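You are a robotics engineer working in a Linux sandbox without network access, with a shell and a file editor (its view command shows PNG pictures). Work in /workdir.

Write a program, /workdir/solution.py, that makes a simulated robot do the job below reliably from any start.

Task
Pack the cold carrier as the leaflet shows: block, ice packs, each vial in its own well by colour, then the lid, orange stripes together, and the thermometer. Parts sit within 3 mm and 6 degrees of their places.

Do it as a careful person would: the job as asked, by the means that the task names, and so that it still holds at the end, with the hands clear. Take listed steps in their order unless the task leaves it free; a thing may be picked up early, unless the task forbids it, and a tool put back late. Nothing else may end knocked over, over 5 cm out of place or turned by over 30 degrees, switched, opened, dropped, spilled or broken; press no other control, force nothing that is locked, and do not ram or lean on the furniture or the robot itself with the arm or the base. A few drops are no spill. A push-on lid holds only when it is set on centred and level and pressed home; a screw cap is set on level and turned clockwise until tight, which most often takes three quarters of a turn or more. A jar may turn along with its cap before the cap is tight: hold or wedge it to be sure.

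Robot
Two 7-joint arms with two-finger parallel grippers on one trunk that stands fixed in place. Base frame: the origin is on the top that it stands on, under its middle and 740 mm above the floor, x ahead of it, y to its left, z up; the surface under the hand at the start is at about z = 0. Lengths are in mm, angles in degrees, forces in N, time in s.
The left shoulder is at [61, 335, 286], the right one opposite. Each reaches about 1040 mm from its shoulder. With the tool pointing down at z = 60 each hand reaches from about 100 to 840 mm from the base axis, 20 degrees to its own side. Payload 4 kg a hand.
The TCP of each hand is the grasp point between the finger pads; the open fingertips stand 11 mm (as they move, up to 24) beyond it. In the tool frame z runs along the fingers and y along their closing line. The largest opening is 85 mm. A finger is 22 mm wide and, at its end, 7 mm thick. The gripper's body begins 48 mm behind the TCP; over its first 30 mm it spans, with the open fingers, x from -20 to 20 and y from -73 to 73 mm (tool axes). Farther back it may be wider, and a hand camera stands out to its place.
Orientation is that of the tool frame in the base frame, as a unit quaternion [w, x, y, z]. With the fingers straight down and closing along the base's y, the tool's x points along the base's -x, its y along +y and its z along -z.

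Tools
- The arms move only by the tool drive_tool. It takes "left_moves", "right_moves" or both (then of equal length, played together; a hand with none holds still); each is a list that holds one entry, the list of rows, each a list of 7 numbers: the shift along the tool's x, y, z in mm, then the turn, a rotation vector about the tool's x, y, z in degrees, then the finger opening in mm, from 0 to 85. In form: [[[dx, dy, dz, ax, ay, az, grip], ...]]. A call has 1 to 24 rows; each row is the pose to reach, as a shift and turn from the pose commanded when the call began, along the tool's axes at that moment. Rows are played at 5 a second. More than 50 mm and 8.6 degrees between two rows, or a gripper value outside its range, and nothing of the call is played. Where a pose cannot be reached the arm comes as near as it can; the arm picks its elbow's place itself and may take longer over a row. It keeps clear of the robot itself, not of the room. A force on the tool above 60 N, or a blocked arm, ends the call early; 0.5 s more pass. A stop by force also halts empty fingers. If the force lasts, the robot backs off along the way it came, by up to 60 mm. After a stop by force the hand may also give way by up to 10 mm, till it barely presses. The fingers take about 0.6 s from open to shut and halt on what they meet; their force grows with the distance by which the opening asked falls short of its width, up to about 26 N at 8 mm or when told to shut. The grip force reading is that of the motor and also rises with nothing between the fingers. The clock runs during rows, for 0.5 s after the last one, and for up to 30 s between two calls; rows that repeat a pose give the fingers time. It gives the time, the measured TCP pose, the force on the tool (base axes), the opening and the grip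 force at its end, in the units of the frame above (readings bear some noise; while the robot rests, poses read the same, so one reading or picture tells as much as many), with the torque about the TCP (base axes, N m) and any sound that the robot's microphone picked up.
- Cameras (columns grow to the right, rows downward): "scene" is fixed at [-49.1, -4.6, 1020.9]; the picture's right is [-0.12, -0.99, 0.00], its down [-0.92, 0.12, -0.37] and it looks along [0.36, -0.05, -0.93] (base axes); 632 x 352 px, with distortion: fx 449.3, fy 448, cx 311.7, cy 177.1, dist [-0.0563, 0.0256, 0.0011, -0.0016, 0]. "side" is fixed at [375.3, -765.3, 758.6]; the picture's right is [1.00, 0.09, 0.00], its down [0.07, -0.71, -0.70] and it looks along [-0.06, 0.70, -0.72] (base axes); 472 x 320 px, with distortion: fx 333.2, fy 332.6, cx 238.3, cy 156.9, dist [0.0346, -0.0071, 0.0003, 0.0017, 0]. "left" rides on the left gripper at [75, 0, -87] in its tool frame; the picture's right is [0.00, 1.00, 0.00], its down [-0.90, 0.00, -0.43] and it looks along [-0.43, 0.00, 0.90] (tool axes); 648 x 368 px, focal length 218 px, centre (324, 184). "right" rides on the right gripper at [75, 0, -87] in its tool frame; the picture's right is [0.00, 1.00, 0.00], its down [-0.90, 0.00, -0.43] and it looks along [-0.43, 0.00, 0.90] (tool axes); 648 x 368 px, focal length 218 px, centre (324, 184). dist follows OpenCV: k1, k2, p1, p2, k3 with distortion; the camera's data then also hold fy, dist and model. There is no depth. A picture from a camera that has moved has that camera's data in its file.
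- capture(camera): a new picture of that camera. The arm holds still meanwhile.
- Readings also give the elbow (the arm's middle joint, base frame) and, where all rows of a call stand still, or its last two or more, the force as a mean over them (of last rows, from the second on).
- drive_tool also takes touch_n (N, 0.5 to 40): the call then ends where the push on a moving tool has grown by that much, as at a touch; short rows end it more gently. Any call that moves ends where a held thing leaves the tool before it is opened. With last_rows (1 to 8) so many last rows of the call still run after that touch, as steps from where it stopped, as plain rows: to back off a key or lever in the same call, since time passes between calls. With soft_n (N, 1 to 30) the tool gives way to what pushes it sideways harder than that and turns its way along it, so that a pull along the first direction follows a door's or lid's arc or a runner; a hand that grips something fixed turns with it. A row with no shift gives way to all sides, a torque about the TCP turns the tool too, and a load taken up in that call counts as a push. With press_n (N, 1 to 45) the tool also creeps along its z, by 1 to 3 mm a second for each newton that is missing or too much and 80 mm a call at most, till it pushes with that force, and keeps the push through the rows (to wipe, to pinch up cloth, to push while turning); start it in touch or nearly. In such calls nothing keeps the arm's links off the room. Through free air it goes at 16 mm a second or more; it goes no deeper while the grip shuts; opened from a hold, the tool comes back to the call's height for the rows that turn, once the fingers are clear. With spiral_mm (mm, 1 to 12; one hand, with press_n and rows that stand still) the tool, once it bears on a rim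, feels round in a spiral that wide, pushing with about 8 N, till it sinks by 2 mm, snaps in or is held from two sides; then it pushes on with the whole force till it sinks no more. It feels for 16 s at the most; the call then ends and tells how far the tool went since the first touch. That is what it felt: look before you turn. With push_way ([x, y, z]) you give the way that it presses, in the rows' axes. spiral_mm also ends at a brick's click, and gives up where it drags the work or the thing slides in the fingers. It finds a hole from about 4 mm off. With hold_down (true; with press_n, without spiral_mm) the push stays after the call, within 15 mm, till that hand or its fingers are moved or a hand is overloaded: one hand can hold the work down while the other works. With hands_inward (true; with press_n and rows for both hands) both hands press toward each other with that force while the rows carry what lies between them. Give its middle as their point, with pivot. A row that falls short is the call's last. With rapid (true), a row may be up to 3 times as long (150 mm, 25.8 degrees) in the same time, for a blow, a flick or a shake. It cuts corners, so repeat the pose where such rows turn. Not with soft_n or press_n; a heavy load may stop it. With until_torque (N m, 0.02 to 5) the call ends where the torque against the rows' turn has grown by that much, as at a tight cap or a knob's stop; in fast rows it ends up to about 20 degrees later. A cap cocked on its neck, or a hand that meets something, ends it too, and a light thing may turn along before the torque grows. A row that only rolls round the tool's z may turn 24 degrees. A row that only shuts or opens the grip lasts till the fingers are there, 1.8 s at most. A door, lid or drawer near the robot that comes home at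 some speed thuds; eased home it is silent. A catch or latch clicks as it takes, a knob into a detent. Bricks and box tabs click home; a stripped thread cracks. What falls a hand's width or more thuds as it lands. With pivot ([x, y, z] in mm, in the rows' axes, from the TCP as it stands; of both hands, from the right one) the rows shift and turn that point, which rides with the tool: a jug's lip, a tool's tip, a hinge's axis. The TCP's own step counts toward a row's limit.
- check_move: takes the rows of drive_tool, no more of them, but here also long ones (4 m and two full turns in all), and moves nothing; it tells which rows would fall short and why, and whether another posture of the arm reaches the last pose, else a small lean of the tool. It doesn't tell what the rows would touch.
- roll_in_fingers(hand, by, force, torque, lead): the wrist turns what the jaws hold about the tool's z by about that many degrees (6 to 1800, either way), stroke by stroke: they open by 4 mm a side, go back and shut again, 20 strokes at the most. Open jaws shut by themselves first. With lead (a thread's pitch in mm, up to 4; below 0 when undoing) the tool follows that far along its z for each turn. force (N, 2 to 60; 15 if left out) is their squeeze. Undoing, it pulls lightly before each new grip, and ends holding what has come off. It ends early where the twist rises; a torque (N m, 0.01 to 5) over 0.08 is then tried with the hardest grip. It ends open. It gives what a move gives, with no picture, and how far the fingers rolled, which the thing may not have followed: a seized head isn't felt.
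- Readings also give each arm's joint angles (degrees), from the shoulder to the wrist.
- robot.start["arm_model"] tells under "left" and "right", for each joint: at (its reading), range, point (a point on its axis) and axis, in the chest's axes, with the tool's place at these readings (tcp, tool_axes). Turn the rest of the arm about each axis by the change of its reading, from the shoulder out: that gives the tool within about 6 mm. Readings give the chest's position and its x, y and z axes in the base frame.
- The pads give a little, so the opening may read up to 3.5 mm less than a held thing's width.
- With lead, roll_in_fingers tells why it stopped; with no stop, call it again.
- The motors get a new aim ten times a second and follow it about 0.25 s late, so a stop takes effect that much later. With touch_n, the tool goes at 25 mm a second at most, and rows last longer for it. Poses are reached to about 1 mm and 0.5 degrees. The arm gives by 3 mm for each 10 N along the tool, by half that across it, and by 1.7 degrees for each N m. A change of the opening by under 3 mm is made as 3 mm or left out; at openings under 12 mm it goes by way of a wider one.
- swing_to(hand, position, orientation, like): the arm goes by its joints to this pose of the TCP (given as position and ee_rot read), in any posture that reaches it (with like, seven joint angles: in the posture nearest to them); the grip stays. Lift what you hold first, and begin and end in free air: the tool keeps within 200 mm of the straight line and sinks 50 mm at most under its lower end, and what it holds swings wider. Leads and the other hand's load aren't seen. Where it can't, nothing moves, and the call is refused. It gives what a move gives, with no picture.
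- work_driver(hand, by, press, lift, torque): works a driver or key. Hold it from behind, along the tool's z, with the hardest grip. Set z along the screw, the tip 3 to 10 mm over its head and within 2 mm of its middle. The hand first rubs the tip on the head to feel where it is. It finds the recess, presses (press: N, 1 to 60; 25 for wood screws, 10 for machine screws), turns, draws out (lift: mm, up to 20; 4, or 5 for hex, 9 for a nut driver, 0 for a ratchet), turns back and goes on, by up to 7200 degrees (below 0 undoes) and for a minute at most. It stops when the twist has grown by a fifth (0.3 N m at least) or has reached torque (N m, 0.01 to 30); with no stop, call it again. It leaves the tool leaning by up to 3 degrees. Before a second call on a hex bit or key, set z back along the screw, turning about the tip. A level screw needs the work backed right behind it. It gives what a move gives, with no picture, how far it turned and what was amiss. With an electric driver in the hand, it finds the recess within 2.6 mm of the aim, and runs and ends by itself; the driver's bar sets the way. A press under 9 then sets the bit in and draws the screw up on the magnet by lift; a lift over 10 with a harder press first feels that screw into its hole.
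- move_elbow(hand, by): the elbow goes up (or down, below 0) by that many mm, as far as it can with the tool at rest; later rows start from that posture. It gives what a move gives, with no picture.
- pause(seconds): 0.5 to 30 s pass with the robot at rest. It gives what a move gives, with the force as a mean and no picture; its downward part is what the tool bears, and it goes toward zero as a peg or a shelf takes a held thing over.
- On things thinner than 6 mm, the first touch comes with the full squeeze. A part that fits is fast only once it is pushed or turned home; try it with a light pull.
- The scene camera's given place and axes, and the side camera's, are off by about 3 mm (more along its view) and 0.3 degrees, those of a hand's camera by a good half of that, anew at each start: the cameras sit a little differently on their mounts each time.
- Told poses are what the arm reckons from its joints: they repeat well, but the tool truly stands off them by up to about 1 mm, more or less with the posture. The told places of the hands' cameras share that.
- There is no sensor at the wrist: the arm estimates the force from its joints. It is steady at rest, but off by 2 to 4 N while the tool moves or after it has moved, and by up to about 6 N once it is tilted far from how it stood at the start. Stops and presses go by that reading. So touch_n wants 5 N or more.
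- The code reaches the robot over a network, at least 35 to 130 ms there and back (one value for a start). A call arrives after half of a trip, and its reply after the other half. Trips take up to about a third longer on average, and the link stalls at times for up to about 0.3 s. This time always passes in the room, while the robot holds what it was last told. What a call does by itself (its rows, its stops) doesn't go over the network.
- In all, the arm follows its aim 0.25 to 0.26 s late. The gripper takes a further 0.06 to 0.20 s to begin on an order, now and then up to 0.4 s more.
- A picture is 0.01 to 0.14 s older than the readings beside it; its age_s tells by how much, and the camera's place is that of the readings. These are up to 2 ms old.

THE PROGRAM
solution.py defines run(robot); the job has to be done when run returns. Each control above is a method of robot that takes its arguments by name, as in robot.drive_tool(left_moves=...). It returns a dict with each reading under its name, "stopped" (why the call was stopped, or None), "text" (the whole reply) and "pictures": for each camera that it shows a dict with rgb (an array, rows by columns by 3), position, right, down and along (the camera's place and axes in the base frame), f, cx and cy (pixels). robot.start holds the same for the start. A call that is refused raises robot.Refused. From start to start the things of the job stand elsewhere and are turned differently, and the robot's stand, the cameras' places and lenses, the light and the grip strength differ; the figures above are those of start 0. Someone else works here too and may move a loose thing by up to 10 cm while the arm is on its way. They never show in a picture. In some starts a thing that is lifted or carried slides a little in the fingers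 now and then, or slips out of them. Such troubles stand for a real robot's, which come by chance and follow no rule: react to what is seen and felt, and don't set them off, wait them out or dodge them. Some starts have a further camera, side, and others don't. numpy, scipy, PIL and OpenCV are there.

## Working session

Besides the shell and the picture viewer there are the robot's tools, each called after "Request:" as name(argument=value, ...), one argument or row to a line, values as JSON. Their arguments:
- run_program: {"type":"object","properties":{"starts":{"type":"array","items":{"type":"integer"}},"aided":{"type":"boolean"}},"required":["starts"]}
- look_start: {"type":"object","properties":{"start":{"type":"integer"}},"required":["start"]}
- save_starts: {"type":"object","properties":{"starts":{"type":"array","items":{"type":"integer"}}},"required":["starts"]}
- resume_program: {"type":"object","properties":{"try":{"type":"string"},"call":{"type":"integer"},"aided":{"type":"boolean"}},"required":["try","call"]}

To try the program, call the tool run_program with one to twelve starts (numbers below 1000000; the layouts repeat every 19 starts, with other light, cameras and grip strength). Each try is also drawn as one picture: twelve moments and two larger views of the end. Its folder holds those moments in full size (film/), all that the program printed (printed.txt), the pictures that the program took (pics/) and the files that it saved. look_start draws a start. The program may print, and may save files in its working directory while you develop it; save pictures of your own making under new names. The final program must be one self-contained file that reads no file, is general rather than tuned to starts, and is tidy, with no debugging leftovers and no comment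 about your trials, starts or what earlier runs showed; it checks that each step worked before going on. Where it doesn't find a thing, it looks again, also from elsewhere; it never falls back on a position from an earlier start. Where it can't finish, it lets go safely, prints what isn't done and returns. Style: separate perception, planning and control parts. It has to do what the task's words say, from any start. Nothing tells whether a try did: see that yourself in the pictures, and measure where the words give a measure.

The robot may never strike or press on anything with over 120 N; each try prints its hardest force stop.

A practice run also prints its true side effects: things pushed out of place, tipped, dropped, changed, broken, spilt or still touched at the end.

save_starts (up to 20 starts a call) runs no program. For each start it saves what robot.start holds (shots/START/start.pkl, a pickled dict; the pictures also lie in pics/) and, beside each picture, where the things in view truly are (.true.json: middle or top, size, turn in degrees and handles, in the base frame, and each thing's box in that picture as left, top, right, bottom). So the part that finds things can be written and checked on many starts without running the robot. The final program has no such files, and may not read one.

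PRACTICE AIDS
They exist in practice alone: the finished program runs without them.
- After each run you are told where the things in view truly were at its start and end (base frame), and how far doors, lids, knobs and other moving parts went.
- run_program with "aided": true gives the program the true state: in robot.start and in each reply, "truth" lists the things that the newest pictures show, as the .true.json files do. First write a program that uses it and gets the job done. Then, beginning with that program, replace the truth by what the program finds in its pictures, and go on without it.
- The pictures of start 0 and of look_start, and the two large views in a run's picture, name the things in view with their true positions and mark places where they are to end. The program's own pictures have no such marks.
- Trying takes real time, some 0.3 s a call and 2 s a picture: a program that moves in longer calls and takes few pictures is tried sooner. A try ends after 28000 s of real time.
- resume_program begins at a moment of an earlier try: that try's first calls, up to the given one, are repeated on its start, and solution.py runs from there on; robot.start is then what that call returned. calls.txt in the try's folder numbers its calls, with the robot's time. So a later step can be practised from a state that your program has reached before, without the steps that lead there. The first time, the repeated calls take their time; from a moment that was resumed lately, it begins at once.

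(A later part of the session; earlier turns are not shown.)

```bash
cd /workdir; grep -n "MISHAP\|find\[.*\(blue\)\|^== \(pick\|set_down\|push\|seek\).*\(blue\)" runs/049_start319/log.txt | cut -c1-190 | sed -n 8,50p; L=$(grep -n "blue vial has slipped" runs/049_start319/log.txt | cut -d: -f1); sed -n "$((L-6)),$((L+6))p" runs/049_start319/log.txt | cut -c1-150; echo; echo natural slips; for f in runs/0[2-3]*/log.txt runs/04*/log.txt; do awk -v f=$f '/FORCED DROP/{fd=NR} /^== /{st=$2} /MISHAP the .* has slipped/{ if (NR-fd>4 || !fd) print f, st, $0, "|", substr(prev,1,70), "| since", n } /^== pick/{n=0} /^  #/{n++} {prev=$0}' $f; done | cut -c6-200
```

```text
391:!! MISHAP the white vial can't be put in the way it is held
490:!! MISHAP the black vial has slipped
533:find[77] blue vial ok 0.66/0.38 hint 0.66 [361.8,-308.1,29.0 t0.0 y0.1] err(-0.2,-0.1,0.0) true t0 y-90.0  0.4s
534:== pick right blue vial c29 pick(361.9,-308.1,60.6 l0 y-120) place(391.9,-101.1,99.1 l0 y-93) o35/22
544:!! MISHAP the blue vial has slipped
548:== seek blue vial
553:find[78] blue vial ok 0.55/0.40 hint 0.00 [362.1,-87.1,73.9 t90.0 y-22.0] err(0.1,-0.1,0.9) true t89 y-109.0  3.9s
554:!! MISHAP the blue vial can't be taken where it seems to be
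558:== seek blue vial
563:find[79] blue vial ok 0.54/0.37 hint 0.00 [362.0,-87.1,73.6 t90.0 y157.9] err(0.0,-0.1,0.6) true t89 y-109.0  4.1s
564:!! MISHAP the blue vial can't be taken where it seems to be
568:== seek blue vial
573:find[80] blue vial NOT FOUND 0.20/0.09 hint 0.00 [384.9,-96.5,73.8 t90.0 y-111.6] err(22.9,-9.5,0.8) true t89 y-109.0  5.0s
587:find[81] blue vial NOT FOUND 0.17/0.15 hint 0.00 [458.9,203.2,92.0 t90.1 y-9.3] err(64.9,277.2,27.0) true t0 y-25.0  10.9s
611:find[82] blue vial NOT FOUND 0.15/0.11 hint 0.00 [491.8,167.4,91.9 t90.0 y156.7] err(97.8,241.4,26.9) true t0 y-25.0  16.1s
612:!! MISHAP the blue vial has been overlooked
616:== seek blue vial
622:find[83] blue vial ok 0.57/0.37 hint 0.00 [362.3,-87.1,73.8 t90.0 y157.9] err(0.3,-0.1,0.8) true t89 y-109.0  3.1s
623:!! MISHAP the blue vial can't be taken where it seems to be
627:== seek blue vial
632:find[84] blue vial ok 0.29/0.19 hint 0.00 [340.5,-78.0,73.8 t90.0 y-21.9] err(14.5,-7.0,8.8) true t0 y-72.0 DOUBT  4.9s
636:find[85] blue vial NOT FOUND 0.26/0.24 hint 0.24 [384.4,-97.6,67.9 t76.2 y-117.4] err(24.4,2.4,2.9) true t0 y79.0  1.7s
637:!! MISHAP the blue vial is not where it was
640:== seek blue vial
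645:find[86] blue vial NOT FOUND 0.17/0.07 hint 0.00 [384.7,-96.6,73.7 t90.0 y-113.2] err(22.7,-9.6,0.7) true t89 y-109.0  3.9s
659:find[87] blue vial NOT FOUND 0.15/0.15 hint 0.00 [476.6,171.5,92.0 t90.0 y-158.3] err(82.6,245.5,27.0) true t0 y-25.0  10.5s
683:find[88] blue vial NOT FOUND 0.14/0.12 hint 0.00 [492.6,167.8,91.8 t89.9 y157.0] err(98.6,241.8,26.8) true t0 y-25.0  14.2s
684:!! MISHAP the blue vial has been overlooked
688:== seek blue vial
694:find[89] blue vial ok 0.56/0.42 hint 0.00 [361.8,-87.2,73.8 t90.0 y-21.9] err(-0.2,-0.2,0.8) true t89 y-109.0  4.5s
695:!! MISHAP the blue vial can't be taken where it seems to be
699:== seek blue vial
704:find[90] blue vial NOT FOUND 0.19/0.18 hint 0.00 [416.2,-86.4,59.8 t90.0 y177.0] err(22.2,-12.4,-5.2) true t0 y-25.0  4.7s
718:find[91] blue vial NOT FOUND 0.16/0.14 hint 0.00 [490.8,170.9,91.9 t90.0 y155.8] err(96.8,244.9,26.9) true t0 y-25.0  9.7s
742:find[92] blue vial NOT FOUND 0.14/0.11 hint 0.00 [492.8,167.7,91.8 t89.9 y155.1] err(98.8,241.7,26.8) true t0 y-25.0  15.0s
743:!! MISHAP the blue vial has been overlooked
747:== seek blue vial
753:find[93] blue vial ok 0.57/0.38 hint 0.00 [362.2,-87.2,73.8 t90.0 y158.0] err(0.2,-0.2,0.8) true t89 y-109.0  2.7s
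754:!! MISHAP the blue vial can't be taken where it seems to be
758:== seek blue vial
763:find[94] blue vial NOT FOUND 0.19/0.12 hint 0.00 [385.2,-96.6,73.8 t90.0 y-111.8] err(23.2,-9.6,0.8) true t89 y-109.0  5.0s
777:find[95] blue vial NOT FOUND 0.15/0.14 hint 0.00 [477.4,171.3,92.0 t89.9 y-160.1] err(83.4,245.3,27.0) true t0 y-25.0  10.7s
801:find[96] blue vial ok 0.29/0.14 hint 0.00 [501.0,148.8,92.0 t90.1 y-90.8] err(107.0,222.8,27.0) true t0 y-25.0 DOUBT  13.3s
  #603 906s r n1 (362.3,-308.1,60.1 l0 y-120) g0 w12.8 F[-1, -1, 2] j[-5, 27, -12, 132, 15, 22, 41] 
== insert right blue vial
  #605 909s r n13 (460.8,-105.2,149.9 l0 y-93) g0 w12.8 F[0, -1, 0] j[12, 33, -26, 96, 17, 55, 43] 
## FORCED DROP
  #608 912s r n7 (323.5,-98.2,164.6 l0 y-92) g25 w24.4 F[-1, -2, 1] j[18, 20, -29, 115, 13, 48, 33] 
  #609 913s r n1 (324.3,-98.0,164.7 l0 y-92) g0 w0.0 F[-2, -2, 1] j[18, 20, -29, 115, 13, 49, 33] 
!! MISHAP the blue vial has slipped
== recover 
  #610 914s r n4 (324.4,-98.0,224.5 l0 y-92) g0 w0.0 F[-2, -2, -2] j[16, 14, -31, 109, 9, 60, 37] 
== carry_out blue vial
== seek blue vial
  #612 918s r n15 (268.6,-167.9,189.8 l0 y180) g85 w85.3 F[0, -3, 0] j[18, 4, -20, 127, 2, 49, -40] 
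  #615 920s r n4 (380.1,-168.4,189.7 l0 y180) g85 w85.3 F[-3, -3, 0] j[14, 16, -16, 112, 6, 52, -33] 

natural slips
025_start101/log.txt insert !! MISHAP the second ice pack has slipped |   #119 169s l n21 (348.2,120.2,190.2 l8 y145) g0 w0.0 F[-2, -1, 0] j[1 | since 5
025_start107/log.txt insert !! MISHAP the first ice pack has slipped |   #87 119s l n20 (307.2,457.5,173.2 l0 y180) g0 w0.0 F[0, 2, 0] j[-76, | since 5
025_start111/log.txt set_down !! MISHAP the thermometer has slipped |   #351 496s r n23 (531.8,-355.9,201.8 l36 y65) g0 w0.0 F[2, -1, 0] j[2 | since 5
027_start115/log.txt insert !! MISHAP the first ice pack has slipped |   #88 130s l n15 (307.5,457.2,173.1 l0 y180) g0 w0.0 F[2, 0, 4] j[-48, | since 5
027_start119/log.txt insert !! MISHAP the block has slipped |   #65 98s r n10 (375.1,-21.8,146.5 l0 y-154) g0 w0.0 F[-1, 0, 0] j[27, | since 6
027_start119/log.txt insert !! MISHAP the block has slipped |   #124 199s r n22 (436.2,-164.6,145.2 l0 y-171) g0 w0.0 F[-1, -2, 0] j | since 5
031_start135/log.txt insert !! MISHAP the first ice pack has slipped |   #88 127s l n20 (279.9,196.5,154.5 l0 y89) g0 w0.0 F[0, 1, 0] j[-8, 1 | since 5
031_start135/log.txt insert !! MISHAP the blue vial has slipped |   #310 400s l n15 (455.6,60.2,168.4 l0 y79) g0 w0.0 F[0, 0, 0] j[12, 3 | since 5
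031_start139/log.txt insert !! MISHAP the block has slipped |   #62 94s r n15 (448.3,-245.5,145.0 l0 y-111) g0 w0.0 F[2, 1, -1] j[-1 | since 5
031_start140/log.txt insert !! MISHAP the red vial has slipped |   #284 317s r n16 (406.3,-213.2,168.7 l9 y-162) g0 w0.0 F[0, -1, 1] j[ | since 5
032_start145/log.txt insert !! MISHAP the first ice pack has slipped |   #87 122s l n20 (311.4,448.0,186.8 l0 y177) g0 w0.0 F[2, 1, -1] j[-63 | since 5
032_start145/log.txt insert !! MISHAP the blue vial has slipped |   #312 388s l n14 (350.4,71.2,168.7 l1 y125) g0 w0.0 F[1, 0, -1] j[8,  | since 5
033_start149/log.txt insert !! MISHAP the second ice pack has slipped |   #118 166s l n22 (310.2,257.4,174.1 l10 y-180) g0 w0.0 F[0, 0, 0] j[- | since 5
033_start149/log.txt insert !! MISHAP the blue vial has slipped |   #304 389s r n17 (486.5,-116.4,168.0 l10 y-124) g0 w0.0 F[-1, 0, 1] j | since 5
033_start150/log.txt insert !! MISHAP the first ice pack has slipped |   #89 123s r n23 (204.1,174.8,188.5 l0 y-1) g0 w0.0 F[0, -1, 0] j[48,  | since 5
034_start153/log.txt insert !! MISHAP the block has slipped |   #60 89s l n19 (444.0,-8.4,147.7 l0 y-164) g0 w0.0 F[0, 0, 0] j[24, 4 | since 5
035_start161/log.txt insert !! MISHAP the green vial has slipped |   #147 211s r n20 (226.1,-160.7,167.8 l8 y-139) g0 w0.0 F[0, 1, -1] j[ | since 5
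035_start164/log.txt insert !! MISHAP the first ice pack has slipped |   #87 122s l n20 (331.3,401.2,172.8 l0 y160) g0 w0.0 F[-1, 0, 0] j[-57 | since 5
045_start307/log.txt insert !! MISHAP the block has slipped |   #90 124s r n15 (342.5,-175.2,145.8 l0 y-170) g0 w0.0 F[0, -1, -1] j[ | since 5
045_start307/log.txt insert !! MISHAP the block has slipped |   #116 151s r n6 (363.3,-184.5,128.6 l10 y-164) g0 w0.0 F[0, 0, -1] j[ | since 5
047_start309/log.txt set_down !! MISHAP the red vial has slipped |   #303 410s r n19 (453.2,-219.9,111.1 l0 y180) g0 w38.7 F[0, 0, 1] j[1 | since 5
047_start309/log.txt recover !! MISHAP the red vial has slipped |   #304 412s r n4 (453.2,-220.3,171.6 l0 y180) g0 w0.0 F[0, 0, 0] j[11, | since 6
047_start310/log.txt insert !! MISHAP the second ice pack has slipped |   #209 265s l n18 (376.2,80.6,171.9 l1 y145) g0 w0.0 F[-1, -1, 1] j[5, | since 5
048_start312/log.txt insert !! MISHAP the green vial has slipped |   #269 359s r n12 (314.7,91.0,159.7 l52 y-78) g0 w0.0 F[1, 1, 0] j[-1, | since 6
048_start313/log.txt insert !! MISHAP the thermometer has slipped |   #688 906s r n23 (499.5,-445.9,195.9 l35 y91) g0 w0.0 F[-1, 2, 0] j[1 | since 5
048_start315/log.txt set_down !! MISHAP the red vial has slipped |   #334 433s r n24 (467.1,-220.4,59.6 l0 y-180) g0 w2.8 F[0, -1, 1] j[6 | since 6
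049_start317/log.txt insert !! MISHAP the first ice pack has slipped |   #153 197s r n5 (463.3,-60.5,153.3 l0 y-99) g0 w0.0 F[1, 1, 1] j[15,  | since 5
```

```bash
cd /workdir && ls && wc -l src/* && cat build.sh && cat src/g_job.py
```

```text
__pycache__
bak
build.sh
dev
pics
runs
shots
solution.py
src
start0
view
   155 src/a_geometry.py
   146 src/b_things.py
   506 src/c_perception.py
   437 src/d_scene.py
   516 src/e_planning.py
   137 src/f_control.py
   439 src/g_job.py
  2336 total
#!/bin/bash
cd /workdir; cat src/[a-z]_*.py > dev/sol.py
if [ "$1" = final ]; then cp dev/sol.py solution.py; fi
if [ "$1" = debug ]; then cat dev/sol.py dev/debug_tail.py > solution.py; if [ -n "$2" ]; then sed -i "s/^_ONLY = .*/_ONLY = '$2'.split(',')/" solution.py; fi; fi
if [ "$1" = drop ]; then cat dev/sol.py dev/debug_tail.py | sed 's/^_DROP = 0/_DROP = 1.0/' > solution.py; if [ -n "$2" ]; then sed -i "s/^_ONLY = .*/_ONLY = '$2'.split(',')/" solution.py; fi; fi
# ======================================================================================
# Control: the job, step by step
# ======================================================================================

SURVEY = {"right": ((300, -260), (300, -40), (480, -40), (480, -260), (480, -480), (300, -480)),
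          "left": ((300, 300), (300, 120), (480, 120), (480, 300), (480, 480), (300, 480))}
ATTEMPTS = 12
BACK_OFF = 50
HOPS = np.array([(3.5, 0), (-3.5, 0), (7, 0), (-7, 0), (0, 2), (0, -2)])  # across, along the pinch


class Packer:
    """Carries out the leaflet's steps, looking before and after each."""

    def __init__(self, robot):
        self.arms = {hand: Arm(robot, hand) for hand in SHOULDERS}
        self.scene = Scene()
        self.planner = Planner(self.scene)
        self.attempts = collections.Counter()

    def pack(self):
        while self.undone():
            thing = self.scene.things[self.undone()[0]]
            self.attempts[thing] += 1
            if self.attempts[thing] > ATTEMPTS:
                raise Unfinished(f"the {thing.name} won't go in")
            try:
                if not self.scene.known():
                    self.first_survey()
                self.carry_out(thing)
            except Mishap as mishap:
                print(f"Trying again: {mishap}.")
                self.recover()

    def undone(self):
        if self.scene.things["base"].pose is None:
            return list(STEPS)
        return [name for name in STEPS if not self.scene.is_done(name)]

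    # Moving about

    def take_first(self, arm, paths, goal):
        """Takes the first of the planned paths that the arm can follow; tells if there was one."""
        for path in itertools.islice(paths(arm.hand, arm.aim, goal, arm.opening, arm.load), 8):
            if arm.can_follow(path):
                arm.follow(path)
                return True
        return False

    def travel(self, arm, goal):
        return self.take_first(arm, self.planner.routes, goal)

    def straighten(self, arm):
        """Brings the arm into the posture that the planner reckons with."""
        home = tool_pose((380, SHOULDERS[arm.hand][1], 350))
        for _ in range(4):
            if self.travel(arm, home) or not self.take_first(arm, self.planner.side_steps, home):
                break
        if arm.aim[2, 3] < home[2, 3] - 10:
            arm.rise(home[2, 3] - arm.aim[2, 3])
        arm.swing(home)

    def move(self, arm, goal):
        if not self.travel(arm, goal):
            self.straighten(arm)
            if not self.travel(arm, goal):
                self.planner.failures.append((arm.hand, goal))
                raise Mishap(f"the {arm.hand} hand has no way to {goal[:3, 3].round()}")

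    def clear_above(self, arm, pose, height):
        """The lowest clear pose for the hand that is at least that high over another one."""
        return self.planner.in_the_clear(arm.hand, raised(pose, height), arm.opening, arm.load)

    def park(self, arm):
        if max(apart(arm.aim, parking(arm.hand))) > 10:
            self.move(arm, parking(arm.hand))

    def use(self, hand):
        """The arm of that hand in a handy posture, with the other one out of its way."""
        for arm in self.arms.values():
            if arm.hand != hand:
                self.park(arm)
        if self.arms[hand].flipped:
            self.straighten(self.arms[hand])
        return self.arms[hand]

    # Looking

    def first_survey(self):
        """Calibrates the hand cameras on the open fingers and finds everything on the table."""
        views = []
        for hand, points in SURVEY.items():
            arm, shots = self.use(hand), []
            self.straighten(arm)
            for point in points:
                self.move(arm, tool_pose((*point, 300)))
                shots.append(arm.take_picture())
            arm.lens = calibrate([picture for picture, _, _ in shots])
            views += [View(picture, told @ arm.lens, 85) for picture, told, _ in shots]
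            if np.mean([view.glare.mean() for view in views[-len(shots):]]) > 0.2:
                self.planner.dazzled.add(hand)
        if len(self.planner.dazzled) == 1:
            points = np.array([(*point, 0) for point in SURVEY[min(self.planner.dazzled)][:4]])
            views += self.look_over(points, 300)
        self.scene.find_missing(views)

    def look_from(self, arm, poses):
        """The views, each with the tool's pose, from those of the poses that can be reached."""
        seen = []
        for pose in poses:
            if next(self.planner.routes(arm.hand, arm.aim, pose, arm.opening, arm.load), None):
                self.move(arm, pose)
                seen.append(arm.look())
        if not seen:
            self.straighten(arm)
            raise Mishap("there is no place to look from")
        return seen

    def look_over(self, points, distance):
        """Views of points on the table. Each hand takes its side, or all if they lie together;
        a dazzled one takes only what the other can't reach."""
        sides = points[:, 1]
        if np.ptp(sides) <= 300:
            sides = np.full(len(points), sides.mean())
        sides = sides - sum(SHOULDERS[hand][1] for hand in self.planner.dazzled)
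        views = []
        for hand, own in (("right", points[sides <= 0]), ("left", points[sides > 0])):
            poses = [self.planner.viewpoint(hand, point, distance) for point in own]
            poses = [pose for pose in poses if pose is not None]
            if poses:
                arm = self.use(hand)
                arm.order = 85
                views += [view for view, _ in self.look_from(arm, poses)]
        return views

    def seek(self, thing):
        """Looks for a lost thing round its last place, then all over the table."""
        rounds = [(spots((300, 480), range(-480, 481, 192), [0]), 300, TABLE),
                  (spots((200, 360, 520), range(-480, 481, 160), [0]), 190, TABLE)]
        if thing.last_place is not None:
            ring = thing.last_place * [1, 1, 0] + spots((-55, 55), (-70, 70), [0])[[0, 2, 3, 1]]
            rounds.insert(0, (ring, 190, around(thing.last_place, 170)))
        for points, distance, area in rounds:
            views = self.look_over(points[np.argsort(points[:, 1], kind="stable")], distance)
            if views and self.scene.find(thing, views, area):
                self.scene.review(views, thing)
                return
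        if not thing.refuted:
            raise Unfinished(f"the {thing.name} is not to be found")
        thing.refuted.clear()
        raise Mishap(f"the {thing.name} has been overlooked")

    def close_viewpoints(self, arm, thing, holding):
        """Two poses to look at a thing from, the first if possible behind one that holds it."""
        distance = 140 if thing.doubtful else 70
        hover = None
        if tilt(holding) > 158:
            hover = self.planner.in_the_clear(arm.hand, holding @ shift(z=-distance), arm.opening)
        if hover is None:
            hover = self.planner.viewpoint(arm.hand, thing.middle, distance + 25, holding)
        if hover is None:
            self.planner.failures.append((arm.hand, holding))
            raise Mishap(f"there is no room to look at the {thing.name}")
        return [hover] + self.planner.beside(arm.hand, hover, 70, arm.opening)[:1]

    def inspect(self, arm, thing, pick):
        """Measures a thing from nearby, and ends near the pose to pick it."""
        poses = self.close_viewpoints(arm, thing, pick)[::-1]
        views = [view for view, _ in self.look_from(arm, poses)]
        if not self.scene.find(thing, views, around(thing.middle, 115), [thing.pose]):
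            self.scene.refute(thing)
            raise Mishap(f"the {thing.name} is not where it was")
        self.scene.review(views, thing)

    # The steps

    def targets(self, thing):
        """The poses in which a part counts as seated, each with how much less it is wanted."""
        seat = self.scene.seat(thing.name)
        return [(seat @ turned, 60 * (thing.turn_known and index > 0))
                for index, turned in enumerate(symmetries(thing.shape))]

    def plan(self, thing, hands):
        """The best transfer, and whether it ends in the seat rather than at a stop on the way."""
        tools = {hand: self.arms[hand].aim for hand in hands}
        if self.scene.is_seated(thing.name):
            return next(self.planner.transfers(tools, thing, self.targets(thing)[:1]), None), True
        direct = next(self.planner.transfers(tools, thing, self.targets(thing)), None)
        if direct and direct.cost < 260:
            return direct, True
        detour = next(self.planner.detours(tools, thing, self.targets(thing)), None)
        if direct and not (detour and detour.cost < direct.cost + 80):
            return direct, True
        return detour or next(self.planner.pushes(tools, thing), None), False

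    def carry_out(self, thing):
        for needed in (self.scene.things["base"], thing):
            if needed.pose is None:
                self.seek(needed)
        for _ in range(4):
            transfer, direct = self.plan(thing, self.arms)
            if transfer is None:
                self.scene.refute(thing)
                raise Mishap(f"the {thing.name} can't be taken where it seems to be")
            arm, expected, from_afar = self.use(transfer.hand), thing.middle, thing.doubtful
            arm.order = transfer.opening
            self.inspect(arm, thing, transfer.pick)
            if self.scene.is_done(thing.name):
                return
            if norm(thing.middle - expected) < 20 and (thing.doubtful or not from_afar):
                transfer, direct = self.plan(thing, [arm.hand])
                if transfer is not None:
                    break
        else:
            raise Mishap(f"the {thing.name} doesn't stay where it is seen")
        if transfer.grasp is None:
            return self.push(arm, thing, transfer)
        in_its_hole = self.scene.is_seated(thing.name)
        self.pick(arm, thing, transfer)
        if in_its_hole:
            self.turn_in_place(arm, transfer)
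        elif direct:
            self.insert(arm, thing)
        else:
            return self.set_down(arm, transfer)
        self.verify(arm, thing)

    def reach(self, arm, thing, pose):
        """Comes down to a pose at a thing. It counts as a failure till that is taken back."""
        above = self.clear_above(arm, pose, 25)
        self.planner.failures.append((arm.hand, pose))
        if above is None:
            raise Mishap(f"there is no room over the {thing.name}")
        self.move(arm, above)
        if arm.ease_to(pose, 9, stops=(12,)):
            if arm.pose[2, 3] > pose[2, 3] + 3:
                raise Mishap(f"the fingers met something on the way to the {thing.name}")
            arm.rise(1)

    def push(self, arm, thing, transfer):
        arm.order = 0
        self.reach(arm, thing, transfer.pick)
        arm.ease_to(transfer.place, 15)
        way = (arm.pose - transfer.pick)[:3, 3] * [1, 1, 0]
        pushed = shift(*(way - RUN_UP * unit(way))) @ thing.pose
        self.scene.refute(thing)
        thing.pose = pushed
        arm.follow([shift(*-5 * unit(way)) @ arm.aim])
        arm.rise(BACK_OFF)

    def pick(self, arm, thing, transfer):
        arm.order = transfer.opening
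        self.reach(arm, thing, transfer.pick)
        arm.grip(0)
        excess = arm.width - transfer.grasp.width
        if not -4 <= excess <= 4 + transfer.grasp.slack:
            if thing.doubtful:
                self.scene.refute(thing)
            arm.grip(transfer.opening)
            raise Mishap(f"the fingers didn't close on the {thing.name}")
        self.planner.failures.pop()
        off = (inv(arm.pose) @ transfer.pick)[:3, 3] * [1, 0, 1]
        arm.load = Thing(thing.name, thing.shape, shift(*off) @ inv(transfer.grasp.pose))
        arm.span = transfer.grasp.width if excess <= 4 else arm.width
        self.scene.lose(thing)

    def placing(self, arm, targets):
        """The best way to bring the thing in the fingers to one of the targets; where the fingers
        lack room, a little short of it."""
        grasp = Grasp(inv(arm.load.pose), arm.span, 0)
        thing = self.scene.things[arm.load.name]
        if thing.shape is not LID:
            targets = targets + [(raised(pose, 4), cost + 150) for pose, cost in targets]
        transfer = next(self.planner.transfers({arm.hand: arm.aim}, thing, targets, [grasp]), None)
        if transfer is None:
            raise Mishap(f"the {thing.name} can't be put in the way it is held")
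        return transfer

    def line_up(self, arm, thing):
        """Measures the load and the carrier from over the seat; gives the transfer that is left."""
        step, height = STEPS[thing.name], 25
        spread = 55 + 2 * np.abs(carry(arm.load.pose, thing.shape.skin)[:, 1]).max()
        for _ in range(4):
            place = self.placing(arm, self.targets(thing)).place
            hover = self.clear_above(arm, place, step.depth + height)
            if hover is None:
                raise Mishap("there is no room over the carrier")
            sides = self.planner.beside(arm.hand, hover, spread, arm.opening, arm.load)
            seen = self.look_from(arm, sides[:2] + [hover])
            close = [view.from_tool(tool) for view, tool in seen[-2:]]
            held = measure_load(arm.load, close, arm.width, -arm.aim[2, :3])
            if held is None and self.attempts[thing] == 1:
                raise Mishap(f"the {thing.name} hangs in the fingers in an unknown way")
            held = arm.load.pose if held is None else held
            dial = read_dial(held, close) if thing.shape is THERMOMETER else None
            if dial is not None:
                held[:3, :3], thing.turn_known = dial[:3, :3], True
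            arm.load.pose = held
            views = [view.past(Thing(thing.name, thing.shape, tool @ held)) for view, tool in seen]
            if not self.scene.follow_carrier(views):
                height += 70
                continue
            if step.support == "block":
                self.scene.refine_block(views)
            transfer = self.placing(arm, self.targets(thing))
            if max(apart(transfer.place, place)) < (20 if height == 25 else 4):
                return transfer
            height = 25
        self.planner.failures.append((arm.hand, place))
        raise Mishap("the carrier is not to be seen")

    def insert(self, arm, thing):
        depth = STEPS[thing.name].depth
        for _ in range(3):
            transfer = self.line_up(arm, thing)
            if self.feel_in(arm, transfer.place, depth):
                if thing.shape is LID:
                    arm.press(20)
                    arm.press(4)
                return self.let_go(arm, transfer.release)
            arm.rise(depth + 30 + transfer.place[2, 3] - arm.pose[2, 3])
        self.planner.failures.append((arm.hand, transfer.place))
        raise Mishap(f"the {thing.name} doesn't find its hole")

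    def feel_in(self, arm, place, depth):
        """Lowers the load into its hole; tells whether it has come to bear deep in it.

        A round thing would swivel in the fingers if it were dragged, so it hops in search of its
        hole; the others slide round in a spiral.
        """
        def height():
            return arm.pose[2, 3] - place[2, 3]

        beyond = raised(place, -18)
        if not arm.ease_to(beyond, 7, stops=(depth + 31, depth + 22)):
            return False
        if arm.load.shape.round:
            for hop in HOPS @ [np.cross(place[:3, 1], [0, 0, 1]), place[:3, 1]]:
                if depth - 10 < height() < depth + 10:
                    aside = shift(*hop)
                    arm.follow([raised(arm.aim, 8), aside @ raised(place, height() + 8)])
                    if not arm.ease_to(aside @ beyond, 7):
                        return False
            if 2.5 < height() < depth - 10:
                arm.press(12)
        elif 2.5 < height() < depth + 10:
            arm.press(12)
            if height() > max(2.5, depth - 15):
                arm.press(12, spiral_mm=4)
        return height() < max(4, depth - 13) and norm((arm.pose - place)[:2, 3]) < 9

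    def turn_in_place(self, arm, transfer):
        """Turns a part that sits in its hole, by the way round that the wrist allows."""
        short, long = (glide(arm.aim, transfer.place, long_way) for long_way in (False, True))
        arm.follow(short if can_pass(arm.hand, short) else long)
        arm.follow([transfer.place])
        self.let_go(arm, transfer.release)

    def set_down(self, arm, transfer):
        above = self.clear_above(arm, transfer.place, 30)
        if above is None:
            self.planner.failures.append((arm.hand, transfer.place))
            raise Mishap(f"there is no room to set the {arm.load.name} down")
        self.move(arm, above)
        if not arm.ease_to(raised(transfer.place, -40), 6):
            self.scene.holes.append((transfer.place @ arm.load.pose)[:3, 3])
            raise Mishap(f"there is no ground under the {arm.load.name}")
        self.let_go(arm, transfer.release)

    def let_go(self, arm, opening):
        thing = self.scene.things[arm.load.name]
        thing.pose, thing.confirmed, arm.load = arm.pose @ arm.load.pose, False, None
        arm.grip(opening)
        arm.rise(BACK_OFF)

    def verify(self, arm, thing):
        """Looks whether a part has stayed where it was let go."""
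        arm.order, thing.doubtful = 60, False
        poses = self.close_viewpoints(arm, thing, raised(arm.aim, -BACK_OFF))
        views = [view for view, _ in self.look_from(arm, poses)]
        if thing.shape is not LID:
            self.scene.follow_carrier(views)
        if self.scene.find(thing, views, None, [thing.pose]) and self.scene.is_seated(thing.name):
            return
        if not self.scene.find(thing, views, around(thing.middle, 115), [thing.pose]):
            self.scene.lose(thing)

    # Mishaps

    def recover(self):
        """Brings the hands into a safe state: empty, and clear of everything."""
        for arm in self.arms.values():
            for attempt in range(7):
                try:
                    self.clear_hand(arm, attempt)
                    break
                except Mishap as mishap:
                    print(f"While putting things right, {mishap}.")
            else:
                raise Unfinished(f"the {arm.hand} hand can't be cleared")

    def clear_hand(self, arm, attempt):
        if arm.load and arm.width < 2:
            thing = self.scene.things[arm.load.name]
            thing.last_place, arm.load = carry(arm.pose @ arm.load.pose, thing.shape.middle), None
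        if arm.load:
            arm.span = arm.width
        if arm.pose[2, 3] < 200:
            arm.rise(60)
        if arm.load:
            ways = list(self.planner.ways_out(arm.hand, arm.aim, arm.load, arm.span))
            if ways and attempt < 5:
                self.set_down(arm, ways[attempt % len(ways)])
            else:
                self.lower_on_the_spot(arm)

    def lower_on_the_spot(self, arm):
        arm.ease_to(raised(arm.aim, -arm.aim[2, 3]), 6)
        self.let_go(arm, arm.width + 14)

    def leave(self):
        """Lets go safely of whatever is still held, and takes the hands away."""
        for arm in self.arms.values():
            with contextlib.suppress(Mishap):
                if arm.load:
                    self.lower_on_the_spot(arm)
            with contextlib.suppress(Mishap):
                self.park(arm)


def run(robot):
    packer = Packer(robot)
    try:
        packer.pack()
        print("The carrier is packed.")
    except (Mishap, Unfinished) as trouble:
        print(f"Stopped: {trouble}. Not done: {', '.join(packer.undone())}.")
    finally:
        packer.leave()
```

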